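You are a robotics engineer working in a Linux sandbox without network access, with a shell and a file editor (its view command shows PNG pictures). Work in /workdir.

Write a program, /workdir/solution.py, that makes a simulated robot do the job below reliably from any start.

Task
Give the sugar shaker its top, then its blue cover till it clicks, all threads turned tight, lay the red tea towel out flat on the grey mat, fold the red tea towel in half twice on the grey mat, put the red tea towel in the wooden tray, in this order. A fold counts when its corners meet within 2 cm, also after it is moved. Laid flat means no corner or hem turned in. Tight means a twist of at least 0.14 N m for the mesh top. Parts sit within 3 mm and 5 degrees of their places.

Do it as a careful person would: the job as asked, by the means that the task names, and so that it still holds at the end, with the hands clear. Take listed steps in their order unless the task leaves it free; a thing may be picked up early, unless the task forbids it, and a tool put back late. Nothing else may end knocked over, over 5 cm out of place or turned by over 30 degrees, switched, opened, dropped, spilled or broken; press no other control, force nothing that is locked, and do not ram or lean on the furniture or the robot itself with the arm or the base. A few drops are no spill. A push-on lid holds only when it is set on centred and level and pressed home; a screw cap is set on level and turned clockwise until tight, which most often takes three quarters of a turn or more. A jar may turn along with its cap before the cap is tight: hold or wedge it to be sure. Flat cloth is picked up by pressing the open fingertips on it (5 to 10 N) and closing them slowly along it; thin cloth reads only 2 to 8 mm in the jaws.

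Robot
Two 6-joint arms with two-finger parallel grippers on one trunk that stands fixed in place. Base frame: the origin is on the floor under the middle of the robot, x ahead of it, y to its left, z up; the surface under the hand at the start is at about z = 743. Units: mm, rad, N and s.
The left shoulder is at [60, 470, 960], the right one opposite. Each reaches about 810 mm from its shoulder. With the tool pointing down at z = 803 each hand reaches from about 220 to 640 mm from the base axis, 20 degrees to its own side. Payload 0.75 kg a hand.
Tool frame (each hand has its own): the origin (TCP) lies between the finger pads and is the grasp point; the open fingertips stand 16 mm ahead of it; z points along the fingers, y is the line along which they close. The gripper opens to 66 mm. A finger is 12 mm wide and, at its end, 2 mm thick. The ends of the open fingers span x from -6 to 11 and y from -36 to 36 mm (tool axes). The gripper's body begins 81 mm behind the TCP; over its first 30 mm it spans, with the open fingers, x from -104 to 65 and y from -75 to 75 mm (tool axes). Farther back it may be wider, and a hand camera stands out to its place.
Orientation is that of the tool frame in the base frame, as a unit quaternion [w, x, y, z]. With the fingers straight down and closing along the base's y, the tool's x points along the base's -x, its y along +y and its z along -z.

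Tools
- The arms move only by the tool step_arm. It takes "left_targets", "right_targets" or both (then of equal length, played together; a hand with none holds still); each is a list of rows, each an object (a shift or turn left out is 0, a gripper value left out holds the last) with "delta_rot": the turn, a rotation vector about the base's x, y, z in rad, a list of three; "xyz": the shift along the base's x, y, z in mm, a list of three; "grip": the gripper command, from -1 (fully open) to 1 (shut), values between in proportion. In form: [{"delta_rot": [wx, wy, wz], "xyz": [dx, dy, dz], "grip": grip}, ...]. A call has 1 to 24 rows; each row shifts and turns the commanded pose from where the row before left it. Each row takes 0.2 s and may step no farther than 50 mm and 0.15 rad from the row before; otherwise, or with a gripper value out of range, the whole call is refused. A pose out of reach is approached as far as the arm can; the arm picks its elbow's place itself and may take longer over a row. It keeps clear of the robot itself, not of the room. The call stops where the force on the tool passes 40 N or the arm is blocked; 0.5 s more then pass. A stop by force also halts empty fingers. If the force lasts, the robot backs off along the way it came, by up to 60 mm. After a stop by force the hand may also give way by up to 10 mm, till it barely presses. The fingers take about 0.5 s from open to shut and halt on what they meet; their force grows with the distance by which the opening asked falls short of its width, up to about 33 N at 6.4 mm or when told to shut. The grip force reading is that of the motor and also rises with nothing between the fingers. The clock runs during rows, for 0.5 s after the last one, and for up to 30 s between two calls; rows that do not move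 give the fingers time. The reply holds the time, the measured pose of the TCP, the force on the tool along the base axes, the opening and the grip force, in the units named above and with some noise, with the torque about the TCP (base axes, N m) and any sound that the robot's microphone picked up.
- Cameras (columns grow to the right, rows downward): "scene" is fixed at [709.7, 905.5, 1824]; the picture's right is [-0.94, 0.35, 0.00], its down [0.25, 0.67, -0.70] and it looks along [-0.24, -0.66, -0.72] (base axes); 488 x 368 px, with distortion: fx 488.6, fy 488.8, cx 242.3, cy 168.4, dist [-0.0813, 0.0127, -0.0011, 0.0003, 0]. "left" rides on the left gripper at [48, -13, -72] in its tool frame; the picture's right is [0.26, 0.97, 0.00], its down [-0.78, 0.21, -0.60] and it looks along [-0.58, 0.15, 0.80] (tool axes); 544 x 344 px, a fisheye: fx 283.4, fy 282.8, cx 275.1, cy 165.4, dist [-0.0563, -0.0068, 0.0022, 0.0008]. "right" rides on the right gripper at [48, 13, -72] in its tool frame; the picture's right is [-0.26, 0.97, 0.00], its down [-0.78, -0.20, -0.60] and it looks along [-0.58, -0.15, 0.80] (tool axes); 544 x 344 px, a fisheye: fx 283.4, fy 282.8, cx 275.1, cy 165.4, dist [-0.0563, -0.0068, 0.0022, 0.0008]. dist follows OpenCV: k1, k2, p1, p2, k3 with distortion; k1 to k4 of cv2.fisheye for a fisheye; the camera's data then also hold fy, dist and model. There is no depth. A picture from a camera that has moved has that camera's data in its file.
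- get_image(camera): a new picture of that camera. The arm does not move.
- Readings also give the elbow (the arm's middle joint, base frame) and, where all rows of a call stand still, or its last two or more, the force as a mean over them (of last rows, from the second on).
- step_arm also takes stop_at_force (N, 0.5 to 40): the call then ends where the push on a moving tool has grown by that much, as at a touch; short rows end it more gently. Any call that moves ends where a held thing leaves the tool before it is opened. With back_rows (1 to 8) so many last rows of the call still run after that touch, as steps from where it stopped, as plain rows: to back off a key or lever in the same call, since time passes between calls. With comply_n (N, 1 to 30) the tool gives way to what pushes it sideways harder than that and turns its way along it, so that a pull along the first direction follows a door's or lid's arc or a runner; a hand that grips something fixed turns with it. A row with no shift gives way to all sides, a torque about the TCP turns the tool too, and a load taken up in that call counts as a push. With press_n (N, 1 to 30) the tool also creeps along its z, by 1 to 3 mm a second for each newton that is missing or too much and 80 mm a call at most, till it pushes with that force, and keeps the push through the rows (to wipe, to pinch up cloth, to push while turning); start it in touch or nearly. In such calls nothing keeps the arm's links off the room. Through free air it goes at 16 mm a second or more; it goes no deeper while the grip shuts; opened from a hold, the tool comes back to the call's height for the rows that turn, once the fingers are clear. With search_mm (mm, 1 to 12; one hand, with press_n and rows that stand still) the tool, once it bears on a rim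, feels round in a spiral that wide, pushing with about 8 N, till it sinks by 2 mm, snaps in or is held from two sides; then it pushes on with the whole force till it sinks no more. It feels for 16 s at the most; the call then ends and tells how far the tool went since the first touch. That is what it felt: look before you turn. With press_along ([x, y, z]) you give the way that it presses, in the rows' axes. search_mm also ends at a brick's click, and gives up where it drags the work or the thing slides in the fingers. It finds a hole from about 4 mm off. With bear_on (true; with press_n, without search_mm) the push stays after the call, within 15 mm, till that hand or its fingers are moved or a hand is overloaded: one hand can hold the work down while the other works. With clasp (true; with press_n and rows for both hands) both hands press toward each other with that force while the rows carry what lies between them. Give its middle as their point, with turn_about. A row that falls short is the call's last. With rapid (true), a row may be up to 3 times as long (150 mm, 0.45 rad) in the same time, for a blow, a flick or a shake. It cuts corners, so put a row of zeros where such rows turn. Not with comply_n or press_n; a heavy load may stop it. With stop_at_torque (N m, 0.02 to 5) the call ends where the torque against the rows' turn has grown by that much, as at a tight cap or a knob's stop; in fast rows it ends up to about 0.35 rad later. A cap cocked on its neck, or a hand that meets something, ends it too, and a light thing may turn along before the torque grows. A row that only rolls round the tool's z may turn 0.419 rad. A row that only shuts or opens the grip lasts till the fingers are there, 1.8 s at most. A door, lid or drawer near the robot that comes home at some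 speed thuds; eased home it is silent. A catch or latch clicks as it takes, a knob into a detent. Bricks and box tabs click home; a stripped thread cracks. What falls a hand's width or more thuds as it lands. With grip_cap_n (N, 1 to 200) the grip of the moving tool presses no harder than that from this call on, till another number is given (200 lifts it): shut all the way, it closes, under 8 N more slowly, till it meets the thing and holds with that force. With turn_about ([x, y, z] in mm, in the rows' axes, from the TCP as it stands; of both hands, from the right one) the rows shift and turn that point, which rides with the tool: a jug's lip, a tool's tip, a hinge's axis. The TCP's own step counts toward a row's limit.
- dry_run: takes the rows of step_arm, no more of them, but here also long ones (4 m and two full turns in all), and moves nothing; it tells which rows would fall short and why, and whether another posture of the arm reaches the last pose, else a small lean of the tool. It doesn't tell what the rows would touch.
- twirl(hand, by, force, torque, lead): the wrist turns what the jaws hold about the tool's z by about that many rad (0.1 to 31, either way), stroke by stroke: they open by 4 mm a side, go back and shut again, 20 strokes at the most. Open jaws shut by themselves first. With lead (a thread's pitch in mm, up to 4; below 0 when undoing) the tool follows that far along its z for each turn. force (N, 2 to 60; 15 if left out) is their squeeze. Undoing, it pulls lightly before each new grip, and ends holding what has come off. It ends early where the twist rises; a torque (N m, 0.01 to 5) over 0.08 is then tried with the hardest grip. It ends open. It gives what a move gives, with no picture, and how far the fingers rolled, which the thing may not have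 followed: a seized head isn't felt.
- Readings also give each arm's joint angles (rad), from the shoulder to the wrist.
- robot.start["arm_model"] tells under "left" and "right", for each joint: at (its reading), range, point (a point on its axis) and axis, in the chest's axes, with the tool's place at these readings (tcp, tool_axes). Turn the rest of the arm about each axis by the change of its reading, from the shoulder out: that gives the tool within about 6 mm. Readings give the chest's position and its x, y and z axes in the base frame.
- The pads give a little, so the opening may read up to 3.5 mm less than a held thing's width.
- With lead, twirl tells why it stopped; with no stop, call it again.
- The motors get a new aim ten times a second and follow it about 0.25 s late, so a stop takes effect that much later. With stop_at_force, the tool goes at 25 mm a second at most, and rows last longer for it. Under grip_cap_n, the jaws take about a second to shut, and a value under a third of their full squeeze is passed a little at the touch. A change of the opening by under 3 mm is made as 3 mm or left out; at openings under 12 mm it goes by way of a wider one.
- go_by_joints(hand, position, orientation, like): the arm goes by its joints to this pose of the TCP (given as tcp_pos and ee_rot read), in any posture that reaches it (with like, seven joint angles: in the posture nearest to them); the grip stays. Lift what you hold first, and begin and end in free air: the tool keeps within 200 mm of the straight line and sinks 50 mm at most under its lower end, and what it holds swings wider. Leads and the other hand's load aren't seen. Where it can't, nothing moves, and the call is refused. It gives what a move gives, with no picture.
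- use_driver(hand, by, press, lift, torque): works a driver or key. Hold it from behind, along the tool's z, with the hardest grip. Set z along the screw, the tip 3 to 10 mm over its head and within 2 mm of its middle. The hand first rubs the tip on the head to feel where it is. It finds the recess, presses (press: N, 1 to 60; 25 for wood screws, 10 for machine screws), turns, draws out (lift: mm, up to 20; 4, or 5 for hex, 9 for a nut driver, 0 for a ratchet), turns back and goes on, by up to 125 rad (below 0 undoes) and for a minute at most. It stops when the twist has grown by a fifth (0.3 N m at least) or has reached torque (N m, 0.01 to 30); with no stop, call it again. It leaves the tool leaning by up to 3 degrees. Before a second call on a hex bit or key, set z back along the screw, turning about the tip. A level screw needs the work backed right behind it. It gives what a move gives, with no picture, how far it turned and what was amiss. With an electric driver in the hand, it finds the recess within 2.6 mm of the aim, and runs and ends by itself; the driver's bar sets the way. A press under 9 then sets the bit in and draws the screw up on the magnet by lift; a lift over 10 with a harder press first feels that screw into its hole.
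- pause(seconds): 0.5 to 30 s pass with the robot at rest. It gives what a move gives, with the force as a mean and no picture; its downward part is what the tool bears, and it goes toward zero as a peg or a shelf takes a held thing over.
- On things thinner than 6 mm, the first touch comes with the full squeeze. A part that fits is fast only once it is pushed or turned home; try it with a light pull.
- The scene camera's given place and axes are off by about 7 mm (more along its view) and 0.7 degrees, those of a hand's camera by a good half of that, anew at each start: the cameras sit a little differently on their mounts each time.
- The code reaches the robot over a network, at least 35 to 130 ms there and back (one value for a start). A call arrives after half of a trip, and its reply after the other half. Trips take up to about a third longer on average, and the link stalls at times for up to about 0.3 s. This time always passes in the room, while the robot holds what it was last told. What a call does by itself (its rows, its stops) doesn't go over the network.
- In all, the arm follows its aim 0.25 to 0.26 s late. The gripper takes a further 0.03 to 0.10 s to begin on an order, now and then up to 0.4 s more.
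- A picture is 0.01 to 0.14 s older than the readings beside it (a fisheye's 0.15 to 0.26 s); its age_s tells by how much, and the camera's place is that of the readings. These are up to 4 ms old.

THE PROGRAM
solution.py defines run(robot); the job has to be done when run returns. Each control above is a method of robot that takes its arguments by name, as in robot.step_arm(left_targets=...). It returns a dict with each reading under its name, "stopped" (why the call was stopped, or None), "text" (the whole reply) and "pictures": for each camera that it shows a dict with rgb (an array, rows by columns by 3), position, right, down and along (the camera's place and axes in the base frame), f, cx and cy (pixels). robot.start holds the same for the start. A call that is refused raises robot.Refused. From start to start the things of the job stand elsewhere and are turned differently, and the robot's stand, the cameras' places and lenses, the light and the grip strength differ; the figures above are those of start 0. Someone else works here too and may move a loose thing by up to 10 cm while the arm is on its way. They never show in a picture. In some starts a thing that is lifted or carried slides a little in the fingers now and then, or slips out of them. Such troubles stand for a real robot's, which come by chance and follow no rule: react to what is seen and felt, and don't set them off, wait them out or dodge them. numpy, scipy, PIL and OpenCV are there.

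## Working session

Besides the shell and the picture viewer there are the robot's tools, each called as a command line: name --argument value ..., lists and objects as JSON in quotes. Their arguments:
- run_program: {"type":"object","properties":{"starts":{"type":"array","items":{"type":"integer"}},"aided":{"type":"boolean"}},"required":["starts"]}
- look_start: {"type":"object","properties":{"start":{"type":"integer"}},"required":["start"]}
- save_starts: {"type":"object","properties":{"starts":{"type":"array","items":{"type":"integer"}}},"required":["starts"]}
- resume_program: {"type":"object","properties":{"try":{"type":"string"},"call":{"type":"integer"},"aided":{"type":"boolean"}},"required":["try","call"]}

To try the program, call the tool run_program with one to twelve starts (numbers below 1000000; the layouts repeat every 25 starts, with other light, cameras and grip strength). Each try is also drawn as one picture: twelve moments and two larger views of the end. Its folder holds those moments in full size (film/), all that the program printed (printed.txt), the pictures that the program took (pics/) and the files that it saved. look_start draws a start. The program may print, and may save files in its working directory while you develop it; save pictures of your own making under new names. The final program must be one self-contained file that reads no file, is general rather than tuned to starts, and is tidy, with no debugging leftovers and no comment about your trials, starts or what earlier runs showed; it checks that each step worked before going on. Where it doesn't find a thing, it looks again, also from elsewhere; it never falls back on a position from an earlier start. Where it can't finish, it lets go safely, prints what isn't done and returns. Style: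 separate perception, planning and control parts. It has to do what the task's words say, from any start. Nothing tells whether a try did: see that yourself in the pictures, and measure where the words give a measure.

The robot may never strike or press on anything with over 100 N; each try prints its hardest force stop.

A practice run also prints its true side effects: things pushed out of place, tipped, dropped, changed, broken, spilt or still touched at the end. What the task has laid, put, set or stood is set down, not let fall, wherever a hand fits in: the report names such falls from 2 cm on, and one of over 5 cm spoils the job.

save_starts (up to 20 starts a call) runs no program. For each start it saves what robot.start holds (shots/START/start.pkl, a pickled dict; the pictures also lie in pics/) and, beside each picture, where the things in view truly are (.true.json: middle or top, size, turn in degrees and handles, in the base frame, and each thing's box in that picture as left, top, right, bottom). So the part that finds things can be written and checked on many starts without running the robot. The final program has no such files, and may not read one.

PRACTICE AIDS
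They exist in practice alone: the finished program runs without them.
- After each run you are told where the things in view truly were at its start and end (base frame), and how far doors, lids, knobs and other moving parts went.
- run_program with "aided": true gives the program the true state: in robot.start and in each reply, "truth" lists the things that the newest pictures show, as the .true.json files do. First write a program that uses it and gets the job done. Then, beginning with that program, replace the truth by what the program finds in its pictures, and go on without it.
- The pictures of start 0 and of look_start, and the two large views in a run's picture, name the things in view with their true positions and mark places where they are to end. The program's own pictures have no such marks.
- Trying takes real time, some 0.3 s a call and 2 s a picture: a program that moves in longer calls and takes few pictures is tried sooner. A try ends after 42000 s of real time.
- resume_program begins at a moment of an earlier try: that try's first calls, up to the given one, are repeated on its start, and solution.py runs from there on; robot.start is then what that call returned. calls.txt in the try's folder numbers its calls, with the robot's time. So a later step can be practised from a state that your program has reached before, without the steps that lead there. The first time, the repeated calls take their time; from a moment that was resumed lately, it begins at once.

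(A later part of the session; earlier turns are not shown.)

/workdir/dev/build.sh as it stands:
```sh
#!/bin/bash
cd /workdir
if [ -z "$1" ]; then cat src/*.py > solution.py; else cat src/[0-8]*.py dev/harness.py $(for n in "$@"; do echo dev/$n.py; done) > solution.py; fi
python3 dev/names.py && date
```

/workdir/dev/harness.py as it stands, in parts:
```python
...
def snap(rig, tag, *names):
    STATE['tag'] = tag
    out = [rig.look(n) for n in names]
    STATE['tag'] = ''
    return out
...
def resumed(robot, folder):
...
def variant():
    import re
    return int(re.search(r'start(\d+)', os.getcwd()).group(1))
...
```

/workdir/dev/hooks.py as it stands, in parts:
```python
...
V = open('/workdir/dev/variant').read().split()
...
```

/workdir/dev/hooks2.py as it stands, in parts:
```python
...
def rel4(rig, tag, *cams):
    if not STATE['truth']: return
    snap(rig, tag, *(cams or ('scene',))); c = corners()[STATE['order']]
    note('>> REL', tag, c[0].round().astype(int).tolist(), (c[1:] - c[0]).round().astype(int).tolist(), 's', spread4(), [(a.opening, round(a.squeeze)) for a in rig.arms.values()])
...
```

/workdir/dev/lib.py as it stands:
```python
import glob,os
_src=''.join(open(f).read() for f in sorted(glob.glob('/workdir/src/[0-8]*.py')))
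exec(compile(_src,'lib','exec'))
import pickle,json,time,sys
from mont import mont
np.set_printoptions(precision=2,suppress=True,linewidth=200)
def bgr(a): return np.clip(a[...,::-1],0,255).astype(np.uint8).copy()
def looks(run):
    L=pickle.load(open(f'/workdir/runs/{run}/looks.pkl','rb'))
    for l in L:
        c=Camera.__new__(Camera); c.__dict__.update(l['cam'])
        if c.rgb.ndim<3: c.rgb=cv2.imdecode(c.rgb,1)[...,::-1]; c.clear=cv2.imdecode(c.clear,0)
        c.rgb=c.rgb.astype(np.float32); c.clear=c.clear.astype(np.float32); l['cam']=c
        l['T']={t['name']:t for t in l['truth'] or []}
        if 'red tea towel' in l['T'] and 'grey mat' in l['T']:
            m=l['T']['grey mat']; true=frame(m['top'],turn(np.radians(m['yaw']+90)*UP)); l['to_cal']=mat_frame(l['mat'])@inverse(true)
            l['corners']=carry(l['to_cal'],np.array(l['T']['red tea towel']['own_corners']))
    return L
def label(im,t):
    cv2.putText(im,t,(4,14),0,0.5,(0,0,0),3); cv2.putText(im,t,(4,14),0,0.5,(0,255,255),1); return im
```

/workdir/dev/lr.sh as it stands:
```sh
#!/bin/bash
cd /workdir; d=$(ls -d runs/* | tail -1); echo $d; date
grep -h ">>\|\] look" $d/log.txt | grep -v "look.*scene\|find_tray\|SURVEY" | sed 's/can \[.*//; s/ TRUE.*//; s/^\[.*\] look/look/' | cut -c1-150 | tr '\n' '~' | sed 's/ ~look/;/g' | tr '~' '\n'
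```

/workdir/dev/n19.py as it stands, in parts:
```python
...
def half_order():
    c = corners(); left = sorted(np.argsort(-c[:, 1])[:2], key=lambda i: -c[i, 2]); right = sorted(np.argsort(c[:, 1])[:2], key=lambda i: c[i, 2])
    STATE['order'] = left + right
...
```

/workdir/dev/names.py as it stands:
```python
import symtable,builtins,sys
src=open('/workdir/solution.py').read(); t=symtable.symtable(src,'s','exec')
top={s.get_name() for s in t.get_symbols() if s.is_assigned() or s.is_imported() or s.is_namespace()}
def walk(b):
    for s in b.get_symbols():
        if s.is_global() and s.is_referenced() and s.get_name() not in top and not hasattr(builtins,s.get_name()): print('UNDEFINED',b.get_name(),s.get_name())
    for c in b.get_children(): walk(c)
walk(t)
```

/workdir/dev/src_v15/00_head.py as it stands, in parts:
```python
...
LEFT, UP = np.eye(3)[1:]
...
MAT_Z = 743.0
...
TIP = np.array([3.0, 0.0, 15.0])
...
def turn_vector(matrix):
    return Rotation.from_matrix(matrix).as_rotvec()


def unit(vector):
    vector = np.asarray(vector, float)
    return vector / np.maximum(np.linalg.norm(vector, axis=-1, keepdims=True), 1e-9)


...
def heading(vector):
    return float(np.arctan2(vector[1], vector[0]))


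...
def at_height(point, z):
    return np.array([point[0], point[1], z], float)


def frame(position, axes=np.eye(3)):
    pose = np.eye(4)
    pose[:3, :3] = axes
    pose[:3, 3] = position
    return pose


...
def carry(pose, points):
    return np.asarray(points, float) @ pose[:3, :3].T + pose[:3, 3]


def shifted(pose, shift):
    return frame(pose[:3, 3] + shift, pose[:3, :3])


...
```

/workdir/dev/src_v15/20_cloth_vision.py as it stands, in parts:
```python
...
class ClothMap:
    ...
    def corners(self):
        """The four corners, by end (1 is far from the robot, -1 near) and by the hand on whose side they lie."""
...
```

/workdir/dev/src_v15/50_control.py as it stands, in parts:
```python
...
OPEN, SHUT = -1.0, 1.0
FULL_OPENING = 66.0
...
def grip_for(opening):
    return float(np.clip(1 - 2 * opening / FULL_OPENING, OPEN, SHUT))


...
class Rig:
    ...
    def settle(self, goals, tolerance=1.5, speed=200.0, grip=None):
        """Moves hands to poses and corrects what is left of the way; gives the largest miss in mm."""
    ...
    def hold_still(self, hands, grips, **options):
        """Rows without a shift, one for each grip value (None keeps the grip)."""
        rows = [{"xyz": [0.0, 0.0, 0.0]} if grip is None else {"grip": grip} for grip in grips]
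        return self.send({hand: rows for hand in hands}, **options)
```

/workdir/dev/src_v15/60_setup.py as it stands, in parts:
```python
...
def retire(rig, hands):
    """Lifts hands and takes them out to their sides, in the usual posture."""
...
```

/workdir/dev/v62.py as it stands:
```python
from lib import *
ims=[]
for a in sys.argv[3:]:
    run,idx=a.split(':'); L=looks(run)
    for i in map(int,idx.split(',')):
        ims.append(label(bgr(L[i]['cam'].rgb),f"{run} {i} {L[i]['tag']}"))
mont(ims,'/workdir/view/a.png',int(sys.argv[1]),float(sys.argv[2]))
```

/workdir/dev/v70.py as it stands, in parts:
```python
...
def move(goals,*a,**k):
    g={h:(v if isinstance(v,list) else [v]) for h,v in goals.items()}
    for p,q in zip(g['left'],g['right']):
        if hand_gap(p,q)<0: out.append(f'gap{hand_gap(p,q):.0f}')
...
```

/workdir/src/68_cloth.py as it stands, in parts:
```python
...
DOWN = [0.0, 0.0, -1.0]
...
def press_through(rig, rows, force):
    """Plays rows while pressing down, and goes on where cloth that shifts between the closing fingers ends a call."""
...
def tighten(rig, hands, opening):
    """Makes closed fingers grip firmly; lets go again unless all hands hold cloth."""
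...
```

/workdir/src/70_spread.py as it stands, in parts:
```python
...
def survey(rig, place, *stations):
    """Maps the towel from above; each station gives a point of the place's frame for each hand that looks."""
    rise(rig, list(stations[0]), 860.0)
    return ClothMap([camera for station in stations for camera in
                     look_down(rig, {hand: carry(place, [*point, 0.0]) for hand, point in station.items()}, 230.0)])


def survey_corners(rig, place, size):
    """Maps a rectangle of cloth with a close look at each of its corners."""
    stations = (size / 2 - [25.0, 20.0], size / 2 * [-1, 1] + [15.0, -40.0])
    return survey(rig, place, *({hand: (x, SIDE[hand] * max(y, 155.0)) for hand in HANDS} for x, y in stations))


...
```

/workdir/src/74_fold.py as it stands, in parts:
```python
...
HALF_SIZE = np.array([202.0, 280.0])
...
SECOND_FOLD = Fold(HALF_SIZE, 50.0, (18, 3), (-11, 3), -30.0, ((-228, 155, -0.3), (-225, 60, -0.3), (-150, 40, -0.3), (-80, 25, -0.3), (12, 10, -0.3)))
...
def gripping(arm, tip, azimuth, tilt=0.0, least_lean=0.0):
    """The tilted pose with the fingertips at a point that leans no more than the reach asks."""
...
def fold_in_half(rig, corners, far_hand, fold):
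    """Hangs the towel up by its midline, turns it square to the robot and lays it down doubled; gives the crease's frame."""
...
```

```bash
cd /workdir && cat src/50_control.py && cat dev/harness.py dev/hooks.py && cat dev/n20.py
```

```text
# ======================================================================================
# Control
# ======================================================================================

OPEN, SHUT = -1.0, 1.0
FULL_OPENING = 66.0
ROW_TIME = 0.2
PRESS_LEAD = 10.0


def grip_for(opening):
    return float(np.clip(1 - 2 * opening / FULL_OPENING, OPEN, SHUT))


def read_pose(reply, hand):
    w, x, y, z = reply[hand + "_ee_rot"]
    return frame(reply[hand + "_tcp_pos"], Rotation.from_quat([x, y, z, w]).as_matrix())


class Arm:
    """One arm: its true pose, and commands that make up for its joints' friction and sag."""

    def __init__(self, hand, calibration):
        self.hand, self.calibration, self.chain = hand, calibration, calibration.chains[hand]
        self.lead = np.zeros(6)
        self.joints = None
        self.hold = None

    def read(self, reply):
        self.joints = np.array(reply[self.hand + "_joint angles"])[Chain.JOINTS]
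        self.reading = read_pose(reply, self.hand)
        self.opening = reply[self.hand + "_grip_width"]
        self.squeeze = reply[self.hand + "_grasp_force"]
        self.moment = np.array(reply[self.hand + "_moment"])

    @property
    def pose(self):
        return self.calibration.correction(self.hand, self.joints) @ self.reading

    @property
    def position(self):
        return self.pose[:3, 3]

    @property
    def tip(self):
        return carry(self.pose, TIP)

    def balls(self):
        """Centres and radii of balls that together enclose the arm."""
        joints = self.chain.links(self.joints + self.calibration.offsets[self.hand])[2]
        links = np.vstack([np.linspace(joints[1], joints[2], 7), np.linspace(joints[2], joints[4], 7)])
        return (np.vstack([links, carry(self.pose, HAND_BALLS[:, :3])]),
                np.r_[np.full(7, 65.0), np.full(7, 50.0), HAND_BALLS[:, 3]])

    def bearing(self, point):
        """The direction from this arm's shoulder to a point."""
        return heading(np.asarray(point)[:2] - self.chain.shoulder[:2])

    def distance(self, point):
        return length(np.asarray(point)[:2] - self.chain.shoulder[:2])

    def joints_for(self, goal):
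        """Joint angles for a pose in the usual posture, and the miss in mm."""
        waist = self.chain.home[0] + self.chain.axes[0, 2] * wrap(self.bearing(goal[:3, 3])
                                                                  - self.bearing(self.chain.points[4]))
        return self.chain.solve(goal, np.array([waist, 0.4, 1.5, 0.0, 1.1, 0.0]))

    def reaches(self, goal):
        joints, miss = self.joints_for(goal)
        return miss < 0.5 and joints[1] < 1.14 and joints[2] > 0.6 and abs(joints[5]) < 2.9

    def leaned(self, tip, axes):
        """The pose with the fingertips at a point, leaned outward from these axes as far as the reach asks."""
        hinge = np.cross(level_direction(self.bearing(tip)), UP)
        for lean in np.arange(0.0, 1.7, 0.05):
            pose = tip_pose(tip, turn(hinge * lean) @ axes[:3, :3])
            if self.reaches(pose):
                return pose
        raise Failure(f"a place is out of the {self.hand} arm's reach")

    def friction_and_sag(self, joints):
        radius = self.distance(self.chain.links(joints)[2][4])
        return (np.array([0.0025, 0.008 + 2.3e-5 * radius, 0.007, 0.0015, 0.003, 0.002]),
                np.array([0.0, 0.004 - 3.7e-5 * radius, -0.005, 0.0, 0.0, 0.0]))

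    def rebase(self, push):
        """Notes that the robot has set its commanded pose this far beyond the measured one."""
        command = self.chain.solve(shifted(self.chain.pose(self.joints), push), self.joints)[0]
        self.lead = command - self.joints - self.friction_and_sag(self.joints)[1]

    def rows(self, poses):
        """The shifts and turns, one for each pose, that take the tool through these true poses."""
        offsets = self.calibration.offsets[self.hand]
        joints, lead = self.joints, self.lead
        aim = self.chain.pose(joints + lead + self.friction_and_sag(joints)[1])
        steps = []
        for pose in poses:
            wanted = self.chain.solve(pose, joints + offsets)[0] - offsets
            friction, sag = self.friction_and_sag(wanted)
            lead = np.clip(lead + (wanted - joints) * np.maximum(friction / 0.002, 1.0), -friction, friction)
            command = self.chain.pose(wanted + lead + sag)
            steps.append(np.r_[command[:3, 3] - aim[:3, 3], turn_vector(command[:3, :3] @ aim[:3, :3].T)])
            joints, aim = wanted, command
        self.plan = (self.joints, joints, lead)
        return np.array(steps)

    def review(self):
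        """Updates the joints' lead after the planned rows have run."""
        before, wanted, lead = self.plan
        friction = self.friction_and_sag(wanted)[0]
        moved = self.joints - before
        sliding = (np.abs(moved) > 0.004) & (moved * lead > 0)
        self.lead = np.where(sliding, np.sign(lead) * friction,
                             np.clip(lead + wanted - self.joints, -friction, friction))


class Rig:
    """Both arms and the cameras, in true base coordinates."""

    def __init__(self, robot):
        self.robot, start = robot, robot.start
        chest = np.array(start["chest position"])
        chains = {hand: Chain(start["arm_model"][hand], chest) for hand in HANDS}
        seats = {hand: inverse(read_pose(start, hand)) @ Camera(start["pictures"][hand]).pose for hand in HANDS}
        self.calibration = Calibration(chains, seats)
        self.arms = {hand: Arm(hand, self.calibration) for hand in HANDS}
        self.steady = True
        self.clicked = False
        self.note(start)

    def call(self, control, **arguments):
        try:
            return getattr(self.robot, control)(**arguments)
        except self.robot.Refused as refusal:
            raise Failure(f"the robot refused a call: {refusal}") from refusal

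    def note(self, reply):
        self.clicked |= any(line.startswith("heard") and ("snap" in line or "click" in line)
                            for line in reply.get("text", "").splitlines())
        for arm in self.arms.values():
            arm.read(reply)
        return reply

    def pause(self, seconds=0.5):
        self.steady = True
        return self.note(self.call("pause", seconds=seconds))

    def shot(self, name):
        """An uncorrected picture with the joint angles that go with it."""
        if not self.steady:
            self.pause()
        camera = Camera(self.call("get_image", camera=name)["pictures"][name])
        if name == "scene":
            return name, camera, None
        camera.mask_fingers(camera.pose @ inverse(self.calibration.seat(name)), self.arms[name].opening)
        return name, camera, self.arms[name].joints

    def look(self, name, hide_arms=True):
        camera = self.calibration.corrected(*self.shot(name))
        for hand in HANDS:
            if hide_arms and hand != name:
                camera.mask_balls(*self.arms[hand].balls())
        return camera

    def send(self, rows, **options):
        """Plays rows (lists of dicts by hand) in as many calls as needed; ends at a stop."""
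        count = len(next(iter(rows.values())))
        self.steady = False
        for first in range(0, count, 24):
            targets = {hand + "_targets": part[first:first + 24] for hand, part in rows.items()}
            reply = self.note(self.call("step_arm", **targets, **options))
            if reply["stopped"]:
                break
        for arm in (self.arms[hand] for hand in rows):
            if reply["stopped"]:
                arm.rebase(np.zeros(3))
            elif "press_n" in options:
                arm.rebase(PRESS_LEAD * unit(options.get("press_along", arm.reading[:3, 2])))
        return reply

    def move(self, goals, speed=200.0, grip=None, rest=0, **options):
        """Moves hands in straight lines to a pose each, or through equally long lists of poses."""
        routes = {hand: [self.arms[hand].pose] + (goal if isinstance(goal, list) else [goal])
                  for hand, goal in goals.items()}
        poses = {hand: [] for hand in routes}
        for leg in range(1, len(next(iter(routes.values())))):
            gaps = np.array([pose_gap(route[leg - 1], route[leg]) for route in routes.values()]).max(0)
            count = max(1, int(np.ceil(max(gaps[0] / (speed * ROW_TIME), gaps[1] / min(0.13, speed / 600)) - 0.1)))
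            for hand, route in routes.items():
                poses[hand] += [blend(route[leg - 1], route[leg], (k + 1) / count) for k in range(count)]
        steps = {hand: self.arms[hand].rows(part) for hand, part in poses.items()}
        sizes = np.max([np.maximum(length(part[:, :3]) / 49.0, length(part[:, 3:]) / 0.147)
                        for part in steps.values()], axis=0)
        rows = {hand: [] for hand in steps}
        for hand, part in steps.items():
            for step, pieces in zip(part, np.maximum(np.ceil(sizes), 1).astype(int)):
                rows[hand] += [{"xyz": (step[:3] / pieces).tolist(), "delta_rot": (step[3:] / pieces).tolist()}] * pieces
            rows[hand] += [{"xyz": [0.0, 0.0, 0.0]}] * rest
            if grip is not None:
                rows[hand] = [dict(row, grip=grip) for row in rows[hand]]
        reply = self.send(rows, **options)
        for hand in routes:
            if not reply["stopped"] and "press_n" not in options:
                self.arms[hand].review()
        self.steady = rest >= 2 and not reply["stopped"]
        return reply

    def settle(self, goals, tolerance=1.5, speed=200.0, grip=None):
        """Moves hands to poses and corrects what is left of the way; gives the largest miss in mm."""
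        for attempt in range(4):
            self.move(goals, speed=speed if attempt == 0 else 50.0, grip=grip, rest=2)
            gaps = {hand: pose_gap(self.arms[hand].pose, goal[-1] if isinstance(goal, list) else goal)
                    for hand, goal in goals.items()}
            misses = {hand: max(gap[0], 100 * gap[1]) for hand, gap in gaps.items()}
            goals = {hand: goal[-1] if isinstance(goal, list) else goal
                     for hand, goal in goals.items() if misses[hand] > tolerance}
            if not goals:
                break
        return max(misses.values())

    def roll(self, hand, angle, step=0.4, **options):
        """Turns a tool about its own axis; positive is clockwise as the hand sees it."""
        count = max(1, int(np.ceil(abs(angle) / step)))
        row = {"delta_rot": (self.arms[hand].reading[:3, 2] * angle / count).tolist()}
        return self.send({hand: [row] * count}, **options)

    def untangle(self, hand, pose):
        """Takes an arm in free air to a pose by its joints, which restores the usual posture."""
        arm = self.arms[hand]
        x, y, z, w = Rotation.from_matrix(pose[:3, :3]).as_quat()
        like = np.insert(arm.joints_for(pose)[0], 2, 0.0)
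        self.note(self.call("go_by_joints", hand=hand, position=pose[:3, 3].tolist(), orientation=[w, x, y, z],
                            like=like.tolist()))
        self.steady = False
        arm.rebase(np.zeros(3))

    def hold_still(self, hands, grips, **options):
        """Rows without a shift, one for each grip value (None keeps the grip)."""
        rows = [{"xyz": [0.0, 0.0, 0.0]} if grip is None else {"grip": grip} for grip in grips]
        return self.send({hand: rows for hand in hands}, **options)

# ---------------------------------------------------------------- development harness
import pickle, time, traceback, os, sys
np.set_printoptions(precision=1, suppress=True, linewidth=200)
LOOKS = []
LOGF = open('log.txt', 'w')
STATE = {'truth': None, 'calls': 0, 't': 0.0}
def print(*a): note('>> PRINT', *a)
def note(*a):
    LOGF.write(' '.join(map(str, (f"[{STATE['calls']} {STATE['t']:.0f}s]", *a))) + '\n'); LOGF.flush()
def thing(name):
    return [t for t in STATE['truth'] if t['name'] == name][0]
def brief():
    out = []
    for t in STATE['truth'] or []:
        if t['name'] == 'red tea towel':
            out.append(f"towel own {np.array(t['own_corners']).astype(int).tolist()} top {t['top_z']} open {t['lies_open']}")
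        elif t['name'] in ('shaker can', 'mesh top', 'blue cover'):
            out.append(f"{t['name'].split()[1]} {np.array(t['centre']).astype(int).tolist()} y{t['yaw']:.0f} t{t['tilt']}")
    return ' | '.join(out)
class Spy:
    def __init__(self, robot):
        self._r = robot; self.start = robot.start; self.Refused = robot.Refused
        STATE['truth'] = robot.start.get('truth')
    def __getattr__(self, name):
        f = getattr(self._r, name)
        def call(**kw):
            t0 = time.time()
            r = f(**kw)
            STATE['calls'] += 1; STATE['t'] = r.get('time_s', STATE['t'])
            if r.get('truth'):
                old = {t['name']: t for t in STATE['truth'] or []}; old.update({t['name']: t for t in r['truth']}); STATE['truth'] = list(old.values())
            if name != 'get_image':
                extra = [l for l in r['text'].split('\n') if not l.startswith(('time_s', 'left_', 'right_', 'chest', 'left joints', 'right joints'))]
                opts = {k: v for k, v in kw.items() if not k.endswith('targets')}
                hands = [h for h in HANDS if h + '_targets' in kw or kw.get('hand') == h or name == 'pause']
                note('   .', name, opts or '', [len(kw[k]) for k in kw if k.endswith('targets')], f'{time.time()-t0:.1f}s', *[f"{h[0]} p{r[h+'_tcp_pos']} F{r[h+'_wrist_force']} M{r[h+'_moment']} w{r[h+'_grip_width']} g{r[h+'_grasp_force']}" for h in hands if h+'_tcp_pos' in r], *extra, r['stopped'] and 'STOP:' + r['stopped'] or '')
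            return r
        return call
def caller():
    f = sys._getframe(2)
    while f.f_code.co_name.startswith('<') or f.f_code.co_name in ('look_down', 'look_twice', 'g'): f = f.f_back
    return f.f_code.co_name
_look = Rig.look
def _logged_look(self, name, **kw):
    c = _look(self, name, **kw)
    d = copy.copy(c).__dict__.copy(); d['rgb'] = cv2.imencode('.jpg', c.rgb.astype(np.uint8)[..., ::-1], [1, 96, cv2.IMWRITE_JPEG_SAMPLING_FACTOR, cv2.IMWRITE_JPEG_SAMPLING_FACTOR_444])[1]; d['clear'] = cv2.imencode('.png', (c.clear > 0.5).astype(np.uint8))[1]
    LOOKS.append(dict(name=name, cam=d, truth=STATE['truth'], call=STATE['calls'], tag=STATE.get('tag') or caller(), mat=self.calibration.mat.copy(),
                      poses={h: a.pose for h, a in self.arms.items()}, opening={h: a.opening for h, a in self.arms.items()}))
    note('look', len(LOOKS) - 1, name, LOOKS[-1]['tag'], brief())
    return c
Rig.look = _logged_look
def snap(rig, tag, *names):
    STATE['tag'] = tag
    out = [rig.look(n) for n in names]
    STATE['tag'] = ''
    return out
def save_cal(rig):
    c = rig.calibration
    pickle.dump(dict(start={k: v for k, v in rig.robot.start.items() if k != 'pictures'} | {'pictures': {k: dict(v) for k, v in rig.robot.start['pictures'].items()}},
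                     offsets=c.offsets, mounts=c.mounts, mat=c.mat), open('cal.pkl', 'wb'))
    note('cal', c.mat, c.offsets['left'] * 1000, c.offsets['right'] * 1000, c.mounts['left'][:3], c.mounts['right'][:3])
def resumed(robot, folder):
    d = pickle.load(open(f'/workdir/runs/{folder}/cal.pkl', 'rb'))
    robot.start = d['start']; rig = Rig(robot); c = rig.calibration
    c.offsets, c.mounts, c.mat = d['offsets'], d['mounts'], d['mat']
    r = rig.pause()
    for a in rig.arms.values():
        a.force = np.array(r[a.hand + '_wrist_force'])
        _, axes, points = a.chain.links(a.joints)
        a.lead = np.clip(-np.array([0.008, 0.0125, 0.009, 0, 0.02, 0]) * np.r_[np.cross(axes[:3], points[4] - points[:3]) @ a.force / 1000, axes[3:] @ a.moment], -0.025, 0.025)
    save_cal(rig)
    return rig
def run(robot):
    try:
        experiment(Spy(robot))
    except BaseException as e:
        note(traceback.format_exc()); sys.stdout.write('EXC ' + repr(e)[:200] + '\n')
    finally:
        pickle.dump(LOOKS, open('looks.pkl', 'wb'))
def variant():
    import re
    return int(re.search(r'start(\d+)', os.getcwd()).group(1))
RIG = []
def to_cal(points):
    m = thing('grey mat'); true = frame(m['top'], turn(np.radians(m['yaw'] + 90) * UP))
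    return carry(mat_frame(RIG[-1].calibration.mat) @ inverse(true), points)
_init = Rig.__init__
def _kept(self, robot): _init(self, robot); RIG.append(self)
Rig.__init__ = _kept
def corners():
    return to_cal(np.array(thing('red tea towel')['own_corners'], float))
def cs(): return corners().astype(int).tolist()
def hook(name, after=None):
    f = globals()[name]
    def g(*a, **k):
        try:
            r = f(*a, **k)
        except Failure as e:
            note('>> <', name, 'FAILED', e); raise
        note('>> <', name, after(r, *a) if after else '')
        return r
    globals()[name] = g
def grips(rig, look=True):
    if look and STATE['truth']: snap(rig, 'truth', 'scene')
    out = []
    for h, a in rig.arms.items():
        if a.opening < 30:
            d = length(corners() - a.tip) if STATE['truth'] else np.zeros(1)
            out.append(f"{h[0]}:w{a.opening} tip{a.tip.astype(int)} c{d.argmin()}@{d.min():.0f}")
    return ' '.join(out)
def run_number():
    import re
    return int(re.search(r'/(\d+)_[^/]*$', os.getcwd()).group(1))
def tell(rig, tag, *cams):
    snap(rig, tag, *(cams or ('scene',)))
    t = thing('red tea towel')
    note('>>', tag, cs(), 'top', t['top_z'], 'open', t['lies_open'], grips(rig, False))
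def named_corners():
    c = corners(); m = c.mean(0)
    return {(f, h): int(np.argmax((c - m)[:, 0] * (1 if f == 'far' else -1) + (c - m)[:, 1] * SIDE[h])) for f in ('far', 'near') for h in HANDS}
V = open('/workdir/dev/variant').read().split()
def spread4():
    c = corners(); return max(length(a - b) for a in c for b in c).round(1)
def pairs():
    c = corners(); return (c[0] - c[1]).round().tolist(), (c[3] - c[2]).round().tolist()
def sides():
    c = corners(); return length(c - np.roll(c, -1, 0)).round().astype(int).tolist()
def finger_pose(point, axes, opening):
    s = -np.sign(axes[2, 1]) or 1.0
    return frame(np.asarray(point, float) - axes[:3, :3] @ (TIP + [0, s * opening / 2, 0]), axes[:3, :3])
hook("pinch", lambda r, rig, poses, *a: f"{r} aim {[carry(p, TIP).astype(int) for p in poses.values() if p is not None]} lean {[round(float(np.arccos(-p[2,2])),2) for p in poses.values() if p is not None]} {grips(rig)}")
hook('catch_lowest_corner', lambda r, rig, *a: f"span {r:.0f} {grips(rig)}")
hook('stretch_diagonal'); hook('draw_over_edges')
hook('lay_by_hem', lambda r, rig, end: end)
LIMIT = 1e9
def half_order():
    c = corners(); left = sorted(np.argsort(-c[:, 1])[:2], key=lambda i: -c[i, 2]); right = sorted(np.argsort(c[:, 1])[:2], key=lambda i: c[i, 2])
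    STATE['order'] = left + right
def trials(rig, specs):
    for opening, inset, off, force, lean in specs:
        b = corners()[STATE['order']]; along = unit(at_height(b[1] - b[2], 0)); way = np.cross(along, UP)
        tip = at_height((b[1] + b[2]) / 2, MAT_Z + 2) + inset * way - off * along
        pose = tip_pose(tip, tilted(heading(way), 0.0, lean))
        touch_down(rig, {'left': pose}, opening, force)
        slide_fingers(rig, {'left': np.zeros(3)}, opening, 24.0, None, 8)
        snap(rig, 'closed', 'left'); p = corners()[STATE['order']]; a = rig.arms['left']
        text = f'{opening, inset, off, force, lean} {(p - b)[:, 1].round()}'
        slide_fingers(rig, {'left': np.zeros(3)}, 24.0, opening, None, 8)
        rig.move({'left': shifted(pose, 50 * UP)}); snap(rig, 'undone', 'left')
        text += f' undone {(corners()[STATE["order"]] - b)[:, 1].round()}'; note('>> TRIAL', text); sys.stdout.write(text + '\n')
def experiment(robot):
    rig = resumed(robot, '114_start%d' % variant()); snap(rig, 't', 'scene'); half_order()
    trials(rig, eval(' '.join(V)))
```

```bash
cd /workdir/dev && ./lr.sh | tail -40; python3 v62.py 3 1 120_start280:5,6,8
```

```text
runs/120_start280
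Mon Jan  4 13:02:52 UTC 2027
look 0 left survey; 1 right survey; 2 left survey; 3 right survey 
[8 231s] >> REL before [296, 85, 749] [[0, 9, -5], [3, -279, -5], [5, -280, -4]] s 289.0 [(66.0, 0), (66.0, 0)]
[13 238s] >> LP left w66.0 tilt -0.009 drift [ 2. -2.  5.]
[14 242s] >> LP left w14.2 tilt -0.007 drift [ 3. -2.  5.]
[15 244s] >> EVEN True left [318. -54. 745.] lean 0.45
look 5 left pinched 
[17 245s] >> REL pinched [283, 45, 748] [[3, 22, -4], [8, -218, -4], [8, -219, -2]] s 241.1 [(11.2, 24), (66.0, 0)]
[21 250s] >> LP right w49.8 tilt 0.004 drift [-1.  0.  2.]
[23 253s] >> LP right w13.5 tilt 0.002 drift [-0. -1.  2.]
[24 254s] >> EVEN True right [493. -53. 745.] lean 0.10
look 6 left pinched 
[26 256s] >> REL pinched [293, 49, 748] [[3, 21, -4], [2, -223, -4], [3, -224, -2]] s 245.0 [(11.2, 24), (8.2, 24)]
[29 267s] >> LAID 11.9/2.3
look 8 left HELD 
[31 267s] >> REL HELD [324, 76, 744] [[123, -215, 0], [-11, -228, 1], [-17, 0, 0]] s 256.6 [(11.9, 24), (2.3, 10)]
[36 276s] >> REL FOLD2 [324, 77, 744] [[123, -217, 0], [-12, -229, 1], [-16, 1, 0]] s 258.5 [(66.0, 0), (66.0, 0)]
look 10 right survey; 11 right survey; 12 left inspect_packet 
[44 287s] >> < stacked_tips GAP 5 true 258.5
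[44 287s] >> < lump_height 1.1
[46 292s] >> < inspect_packet; 16 right shovel 
[61 311s] >> < shovel_corner w3.3
look 17 right TRAY 
[69 325s] >> REL TRAY [545, -453, 758] [[-214, -66, 0], [-156, 103, -12], [-5, 12, -3]] s 223.9 [(66.0, 0), (35.6, 0)]
[69 325s] >> < put_in_tray None
look 20 right survey; 21 right survey; 22 right inspect_packet 
[79 337s] >> < stacked_tips GAP 17 true 223.9
[79 337s] >> < lump_height 2.2
[79 337s] >> < inspect_packet 
[79 337s] >> < check_tray DONE
```

View /workdir/view/a.png

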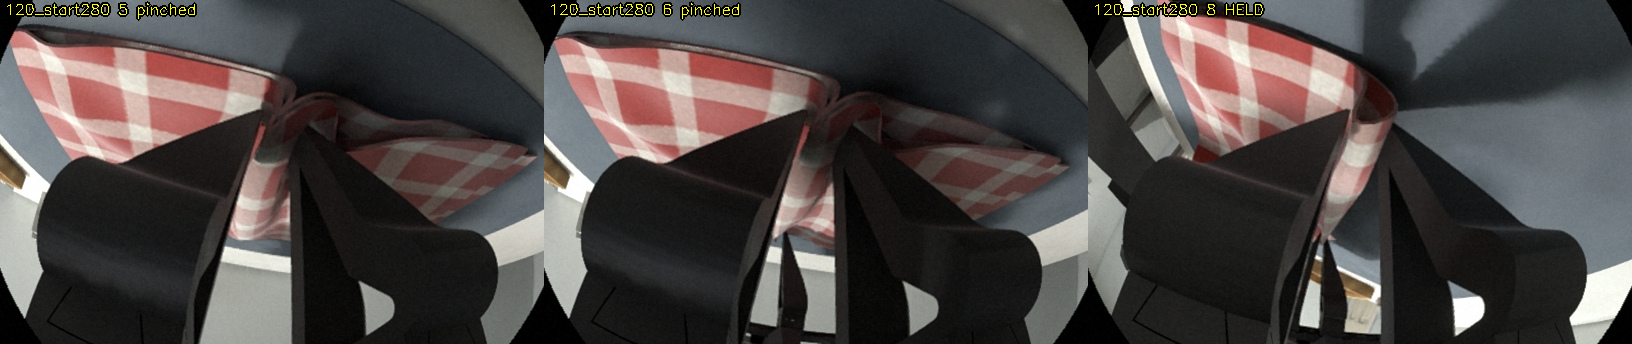

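```bash
cd /workdir && cp -r src dev/src_B && cp dev/hooks2.py dev/hooks2_B.py && ls dev/src_v15 && for f in src/*.py; do b=$(basename $f); [ $b != 74_fold.py ] && diff dev/src_v15/$b $f; done; ls dev | tr '\n' ' '; cat dev/st.sh dev/foldstat.py dev/x9.py dev/full.py
```

```text
00_head.py
10_camera.py
20_cloth_vision.py
30_part_vision.py
50_control.py
60_setup.py
65_shaker.py
68_cloth.py
70_spread.py
74_fold.py
90_run.py
6a7,9
> GATHER_FORCE = 10.0
> PITCH_PER_NEWTON = 0.0013
> PITCH_LEVER = 250.0
7a11
> RIDGE_WIDTH = 13.0
9a14
> STILL = {"xyz": [0.0, 0.0, 0.0]}
40a46
>     options = {} if force is None else {"press_n": force, "press_along": DOWN}
42c48
<         stop = re.search(r"row (\d+).*left the tool", rig.send(rows, press_n=force, press_along=DOWN)["stopped"] or "")
---
>         stop = re.search(r"row (\d+).*left the tool", rig.send(rows, **options)["stopped"] or "")
54a61,67
> def aiming_row(arm, pose, pitch):
>     """The row that takes a pressing tool to a pose, less the pitch by which its arm gives way outward."""
>     outward = level_direction(arm.bearing(arm.tip))
>     return {"xyz": at_height(pose[:3, 3] - arm.position - PITCH_LEVER * pitch * outward, 0.001).tolist(),
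>             "delta_rot": (turn_vector(pose[:3, :3] @ arm.pose[:3, :3].T) - pitch * np.cross(outward, UP)).tolist()}
> 
> 
60c73,74
<     rig.hold_still(list(poses), [None] * 3, press_n=force, press_along=DOWN)
---
>     press_through(rig, {hand: [aiming_row(rig.arms[hand], pose, force * PITCH_PER_NEWTON), STILL, STILL]
>                         for hand, pose in poses.items()}, force)
63,69c77,78
< def pinch(rig, poses, opening, force=PINCH_FORCE, shifts=None):
<     """Presses the open fingertips on the cloth and closes them slowly along it; lets go again unless all hands hold it."""
<     hands = list(poses)
<     if any(pose is None for pose in poses.values()):
<         return False
<     touch_down(rig, poses, opening, force)
<     slide_fingers(rig, shifts or dict.fromkeys(hands, np.zeros(3)), opening, 0.0, force)
---
> def tighten(rig, hands, opening):
>     """Makes closed fingers grip firmly; lets go again unless all hands hold cloth."""
76a86,102
> 
> 
> def pinch(rig, poses, opening, shifts=None):
>     """Presses the open fingertips on the cloth and closes them slowly along it; tells whether all hands hold it."""
>     if any(pose is None for pose in poses.values()):
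>         return False
>     touch_down(rig, poses, opening, PINCH_FORCE)
>     slide_fingers(rig, shifts or dict.fromkeys(poses, np.zeros(3)), opening, 0.0, PINCH_FORCE)
>     return tighten(rig, list(poses), opening)
> 
> 
> def pinch_evenly(rig, poses, opening):
>     """A pinch with the arms at rest, so that both fingers bear alike and gather all layers from both sides."""
>     touch_down(rig, poses, opening, GATHER_FORCE)
>     slide_fingers(rig, dict.fromkeys(poses, np.zeros(3)), opening, RIDGE_WIDTH, None, 9)
>     rig.hold_still(list(poses), [SHUT, None])
>     return tighten(rig, list(poses), opening)
15a16
> FOLDING_Y = 57.0
251c252
<     """The frame of the spread towel's middle: on the mat, as near to the robot's middle as its margin lets it."""
---
>     """The frame of the spread towel's middle: on the mat, near the robot and a little to one hand's side."""
253c254
<     return mat @ frame([-slack[0], np.clip(-mat[1, 3], -slack[1], slack[1]), 0.0])
---
>     return mat @ frame([-slack[0], np.clip(np.copysign(FOLDING_Y, mat[1, 3]) - mat[1, 3], -slack[1], slack[1]), 0.0])
302a304,309
> def survey_corners(rig, place, size):
>     """Maps a rectangle of cloth with a close look at each of its corners."""
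>     stations = (size / 2 - [25.0, 20.0], size / 2 * [-1, 1] + [15.0, -40.0])
>     return survey(rig, place, *({hand: (x, SIDE[hand] * max(y, 155.0)) for hand in HANDS} for x, y in stations))
> 
> 
359c366
<         cloth = survey(rig, towel_place(rig), *({hand: (x, SIDE[hand] * y) for hand in HANDS} for x, y in ((115, 185), (-125, 165))))
---
>         cloth = survey_corners(rig, towel_place(rig), TOWEL_SIZE)
a1.py a2.py a2.txt a3.py a4.py a5.py a6.py a7.py a8.py b.sh base.py bstat.py build.sh c1.py c2.py calib.pkl cam.py clean_070.py clothx.py cz.py e1.py e2.py ears.py ears2.py ears3.py ed.py f1.py f2.py f3.py f4.py f5.py facestat.py flapstat.py fm.py foldstat.py full.py fviews.pkl g.sh g1.py g2.py g3.py g4.py g5.py g6.py gstat.py harness.py hooks.py hooks2.py hooks2_B.py k1.py k10.py k11.py k12.py k13.py k14.py k15.py k16.py k17.py k2.py k3.py k4.py k5.py k6.py k7.py k8.py k9.py kin.py last.sh layouts.py laystat.py lib.py lp2.py lpstat.py lr.sh m1.py m2.py mkpin.py mkpk.py mont.py multi.py n1.py n10.py n11.py n12.py n13.py n14.py n15.py n16.py n17.py n18.py n19.py n2.py n20.py n3.py n4.py n5.py n6.py n7.py n8.py n9.py names.py offrig.py offstat.py ov.py p1.py p2.py p3.py p4.py p5.py p6.py p7.py packets.pkl pinchstat.py pingap.py pins.pkl pk.py pv.py pv2.py q1.py q2.py r1.py r2.py r3.py replay.py rp.py s1.py s2.py s3.py s4.py s5.py sg.sh sh.py sh2.py show.py src_B src_v1 src_v10 src_v11 src_v12 src_v13 src_v14 src_v15 src_v2 src_v3 src_v4 src_v5 src_v6 src_v7 src_v8 src_v9 st.sh stripstat.py t1.py t2.py t3.py t4.py tops.py traystat.py trx.py tuck.pkl tuckstat.py u1.py u2.py u3.py u4.py u5.py v40.py v41.py v42.py v43.py v44.py v45.py v46.py v47.py v48.py v49.py v50.py v51.py v52.py v53.py v54.py v60.py v61.py v62.py v63.py v64.py v70.py v71.py variant w.py x1.py x10.py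 x2.py x3.py x4.py x5.py x6.py x7.py x8.py x9.py y.py y1.py z.py z1.py z2.py z3.py z4.py #!/bin/bash
cd /workdir/dev
python3 laystat.py $1; python3 foldstat.py $1; timeout 500 python3 tuckstat.py $1 2>&1 | cut -c1-700; grep -h PRINT ../runs/$1*/log.txt | sed 's/.*PRINT//' | sort | uniq -c
import re,glob,sys,numpy as np
rows=[]
for r in sys.argv[1:]:
  for f in sorted(glob.glob(f'/workdir/runs/{r}_*/log.txt')):
    cur=None;last=None
    for l in open(f):
        if '>>' not in l: continue
        m=re.search(r'TRUE (\[\[.*?\]\])',l); c=np.array(eval(m.group(1))) if m else None
        if 'SURVEY miss' in l: last=c
        if 'FLAT' in l:
            m0=last.mean(0); order=[int(np.argmax((last-m0)[:,:2]@d)) for d in ([-1,-1],[1,-1],[1,1],[-1,1])]
            cur=[order,f.split('/')[3][:3]+'_'+f.split('start')[1].split('/')[0]]; rows.append(cur)
        elif cur is not None:
            o=cur[0]
            if 'STRIP' in l: cur.append('R'+str((c[o[0]]-c[o[1]])[:2].tolist()).replace(' ','')+' L'+str((c[o[3]]-c[o[2]])[:2].tolist()).replace(' ',''))
            elif 'SURVEY  ' in l: cur.append('| '+' '.join(str((c[k]-c[o[3]])[:2].tolist()).replace(' ','') for k in o[:3])+' s'+l.split('spread ')[1].strip())
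            elif 'GAP' in l: cur.append('g'+re.search(r'GAP (\d+)',l).group(1))
            elif 'Setback' in l: cur.append('X '+l.split('Setback: ')[1].strip()[-14:]); cur=None
            elif 'DONE' in l: cur.append('DONE')
for r in sorted(rows,key=lambda r:(r[0],r[1])): print(''.join(map(str,r[0])),*r[1:])
LIMIT = 800
def experiment(robot):
    rig = Rig(robot); calibrate(rig); save_cal(rig)
    persist(rig, lambda count: fold_and_store(rig), 12, put_towel_down)
    retire(rig, HANDS)
LIMIT = 2000
_calibrate = calibrate
def calibrate(rig): _calibrate(rig); save_cal(rig)
for _n in ('move_part', 'screw_on_top', 'click_on_cover', 'assemble_shaker'): hook(_n)
hook('screwing_stroke', lambda r, rig, hand, seat: f"{r[1]} j5 {rig.arms[hand].joints[5]:.2f} M {rig.arms[hand].moment[2]}")
exec(open('/workdir/src/90_run.py').read().replace('def run(', 'def experiment('))
```

```bash
cd /workdir && cat > dev/n21.py <<'EOF'
_even2 = pinch_evenly
def pinch_evenly(rig, poses, opening):
    if opening != FULL_OPENING: return _even2(rig, poses, opening)
    arm = rig.arms['left']; hand = 'left'
    frame_locals = sys._getframe(1).f_locals; allp = frame_locals['poses']
    inward = unit(at_height(carry(allp['right'], TIP) - carry(allp['left'], TIP), 0))
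    tip = carry(allp['left'], TIP) - SECOND_FOLD.near[0] * inward
    depth, t0 = float(V[1]), float(V[2])
    shares = np.linspace(0, 1, 11)
    openings, ps = depth + 12 - (depth + 8) * shares, []
    for share, opening in zip(shares, openings):
        pose = gripping(arm, at_height(tip, MAT_Z + 1) + ((depth + 5) * share - 5) * inward, heading(inward) + np.pi / 2, -(t0 + (0.6 - t0) * share ** 2))
        ps.append(shifted(pose, -opening / 2 * pose[:3, 1]))
    rig.move({hand: shifted(ps[0], 50 * UP)}, grip=grip_for(openings[0]))
    rig.settle({hand: shifted(ps[0], 14 * UP)}, tolerance=2.0, speed=120.0)
    rig.move({hand: ps[0]}, speed=60.0)
    rig.hold_still([hand], [None] * 3, press_n=6.0, press_along=DOWN)
    snap(rig, 'down', 'left')
    rows = [{"xyz": (after - before)[:3, 3].tolist(), "delta_rot": turn_vector(after[:3, :3] @ before[:3, :3].T).tolist(),
             "grip": grip_for(opening)} for before, after, opening in zip(ps, ps[1:], openings[1:])]
    press_through(rig, {hand: rows + [{"xyz": [0.0, 0.0, 0.0], "grip": SHUT}] * 2}, 6.0)
    rig.hold_still([hand], [None, None])
    tighten(rig, [hand], 30)
    rel4(rig, 'shovel', 'left')
    allp['left'] = shifted(ps[-1], np.zeros(3))
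    return True
TWO_LAYERS = 0.1
def experiment(robot):
    rig = resumed(robot, '114_start%d' % variant())
    cloth = survey_corners(rig, frame([405, -55, MAT_Z]), HALF_SIZE); c = cloth.corners(); half_order()
    crease = fold_in_half(rig, c, "right", SECOND_FOLD)
    retire(rig, ["left"])
    survey(rig, crease @ frame([-55.0, 0.0, 0.0]), {"right": (0, 60)})
EOF
echo "18 22 0.2" > dev/variant; dev/build.sh hooks hooks2 n19 n21
```

```text
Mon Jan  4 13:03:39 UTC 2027
```

resume_program --try "114_start280" --call 140 --aided true

```text
start 280: the program ran to its end; ended at 234 s after 9 calls; force stops 0; side effects: none; picture: runs/121_start280/film.png
truly, at the start (base frame, mm): shaker can middle [658.0, -365.0, 781.0], turned -97.0 degrees; mesh top middle [626.0, -484.0, 750.0], turned -113.0 degrees; blue cover middle [661.0, 194.0, 746.0], turned -85.0 degrees; red tea towel middle [428.0, 341.0, 762.0], its own corners [[390.0, 315.0, 742.0], [424.0, 227.0, 741.0], [496.0, 242.0, 770.0], [512.0, 443.0, 741.0]], 26% lying open; grey mat top [443.0, -60.0, 743.0], turned -90.0 degrees; linen tray top [414.0, -457.0, 745.0], turned -94.0 degrees; wooden tray middle [414.0, -457.0, 752.0], turned -94.0 degrees
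truly, at the end (base frame, mm): shaker can middle [658.0, -365.0, 781.0], turned -97.0 degrees; mesh top middle [626.0, -484.0, 750.0], turned -113.0 degrees; blue cover middle [661.0, 194.0, 746.0], turned -85.0 degrees; red tea towel middle [399.0, -51.0, 745.0], its own corners [[304.0, -196.0, 745.0], [299.0, 84.0, 749.0], [299.0, 93.0, 744.0], [302.0, -195.0, 744.0]], 52% lying open; grey mat top [443.0, -60.0, 743.0], turned -90.0 degrees; linen tray top [414.0, -457.0, 745.0], turned -94.0 degrees; wooden tray middle [414.0, -457.0, 752.0], turned -94.0 degrees
EXC Failure('the towel lies out of reach')
```

```bash
cd /workdir/dev && ./lr.sh | tail -40
```

```text
runs/121_start280
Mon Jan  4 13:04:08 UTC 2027
look 0 left survey; 1 right survey; 2 left survey; 3 right survey 
[8 231s] >> REL before [296, 85, 749] [[0, 9, -5], [3, -279, -5], [5, -280, -4]] s 289.0 [(66.0, 0), (66.0, 0)]
```

```bash
cd /workdir && sed -i 's/heading(inward) + np.pi \/ 2, -(t0/heading(inward) - np.pi \/ 2, (t0/; s/-opening \/ 2 \* pose/opening \/ 2 * pose/' dev/n21.py && dev/build.sh hooks hooks2 n19 n21
```

```text
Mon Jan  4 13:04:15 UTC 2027
```

resume_program --try "114_start280" --call 140 --aided true

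```text
start 280: the program ran to its end; ended at 307 s after 52 calls; force stops 0; side effects: red towel on the floor; picture: runs/122_start280/film.png
truly, at the start (base frame, mm): shaker can middle [658.0, -365.0, 781.0], turned -97.0 degrees; mesh top middle [626.0, -484.0, 750.0], turned -113.0 degrees; blue cover middle [661.0, 194.0, 746.0], turned -85.0 degrees; red tea towel middle [428.0, 341.0, 762.0], its own corners [[390.0, 315.0, 742.0], [424.0, 227.0, 741.0], [496.0, 242.0, 770.0], [512.0, 443.0, 741.0]], 26% lying open; grey mat top [443.0, -60.0, 743.0], turned -90.0 degrees; linen tray top [414.0, -457.0, 745.0], turned -94.0 degrees; wooden tray middle [414.0, -457.0, 752.0], turned -94.0 degrees
truly, at the end (base frame, mm): shaker can middle [658.0, -365.0, 781.0], turned -97.0 degrees; mesh top middle [626.0, -484.0, 750.0], turned -113.0 degrees; blue cover middle [661.0, 194.0, 746.0], turned -85.0 degrees; red tea towel middle [207.0, -36.0, 66.0], its own corners [[227.0, -11.0, 47.0], [172.0, 96.0, 47.0], [253.0, -102.0, 28.0], [262.0, -115.0, 1.0]], 19% lying open; grey mat top [443.0, -60.0, 743.0], turned -90.0 degrees
EXC Failure('the red towel is not in sight')
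```

```bash
cd /workdir/dev && ./lr.sh | tail -40
```

```text
runs/122_start280
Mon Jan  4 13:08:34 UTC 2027
look 0 left survey; 1 right survey; 2 left survey; 3 right survey 
[8 231s] >> REL before [296, 85, 749] [[0, 9, -5], [3, -279, -5], [5, -280, -4]] s 289.0 [(66.0, 0), (66.0, 0)]
look 5 left down; 6 left shovel 
[21 255s] >> REL shovel [297, 78, 746] [[1, 9, -2], [5, -263, -2], [6, -266, -1]] s 275.0 [(3.0, 24), (66.0, 0)]
[26 260s] >> LP right w49.8 tilt -0.004 drift [-0. -1.  2.]
[28 267s] >> LP right w13.2 tilt 0.000 drift [-2.  2.  2.]
[30 274s] >> EVEN True right [493. -53. 745.] lean 0.10
look 7 left pinched 
[32 275s] >> REL pinched [310, 81, 748] [[1, 9, -4], [4, -270, -4], [5, -273, -3]] s 282.0 [(2.6, 24), (4.3, 18)]
[41 289s] >> LAID 1.7/4.0
look 9 left HELD 
[43 289s] >> REL HELD [188, 39, 695] [[105, -70, 50], [22, -165, -3], [-16, 27, 17]] s 196.7 [(1.7, 24), (4.0, 16)]
[48 301s] >> REL FOLD2 [169, 97, 47] [[81, -198, -19], [90, -211, -46], [55, -107, 0]] s 234.0 [(65.7, 0), (66.0, 0)]
look 11 right survey 
```

```bash
cd /workdir/dev && python3 v62.py 3 1 122_start280:5,6,7,8,9
```

```text
(no output)
```

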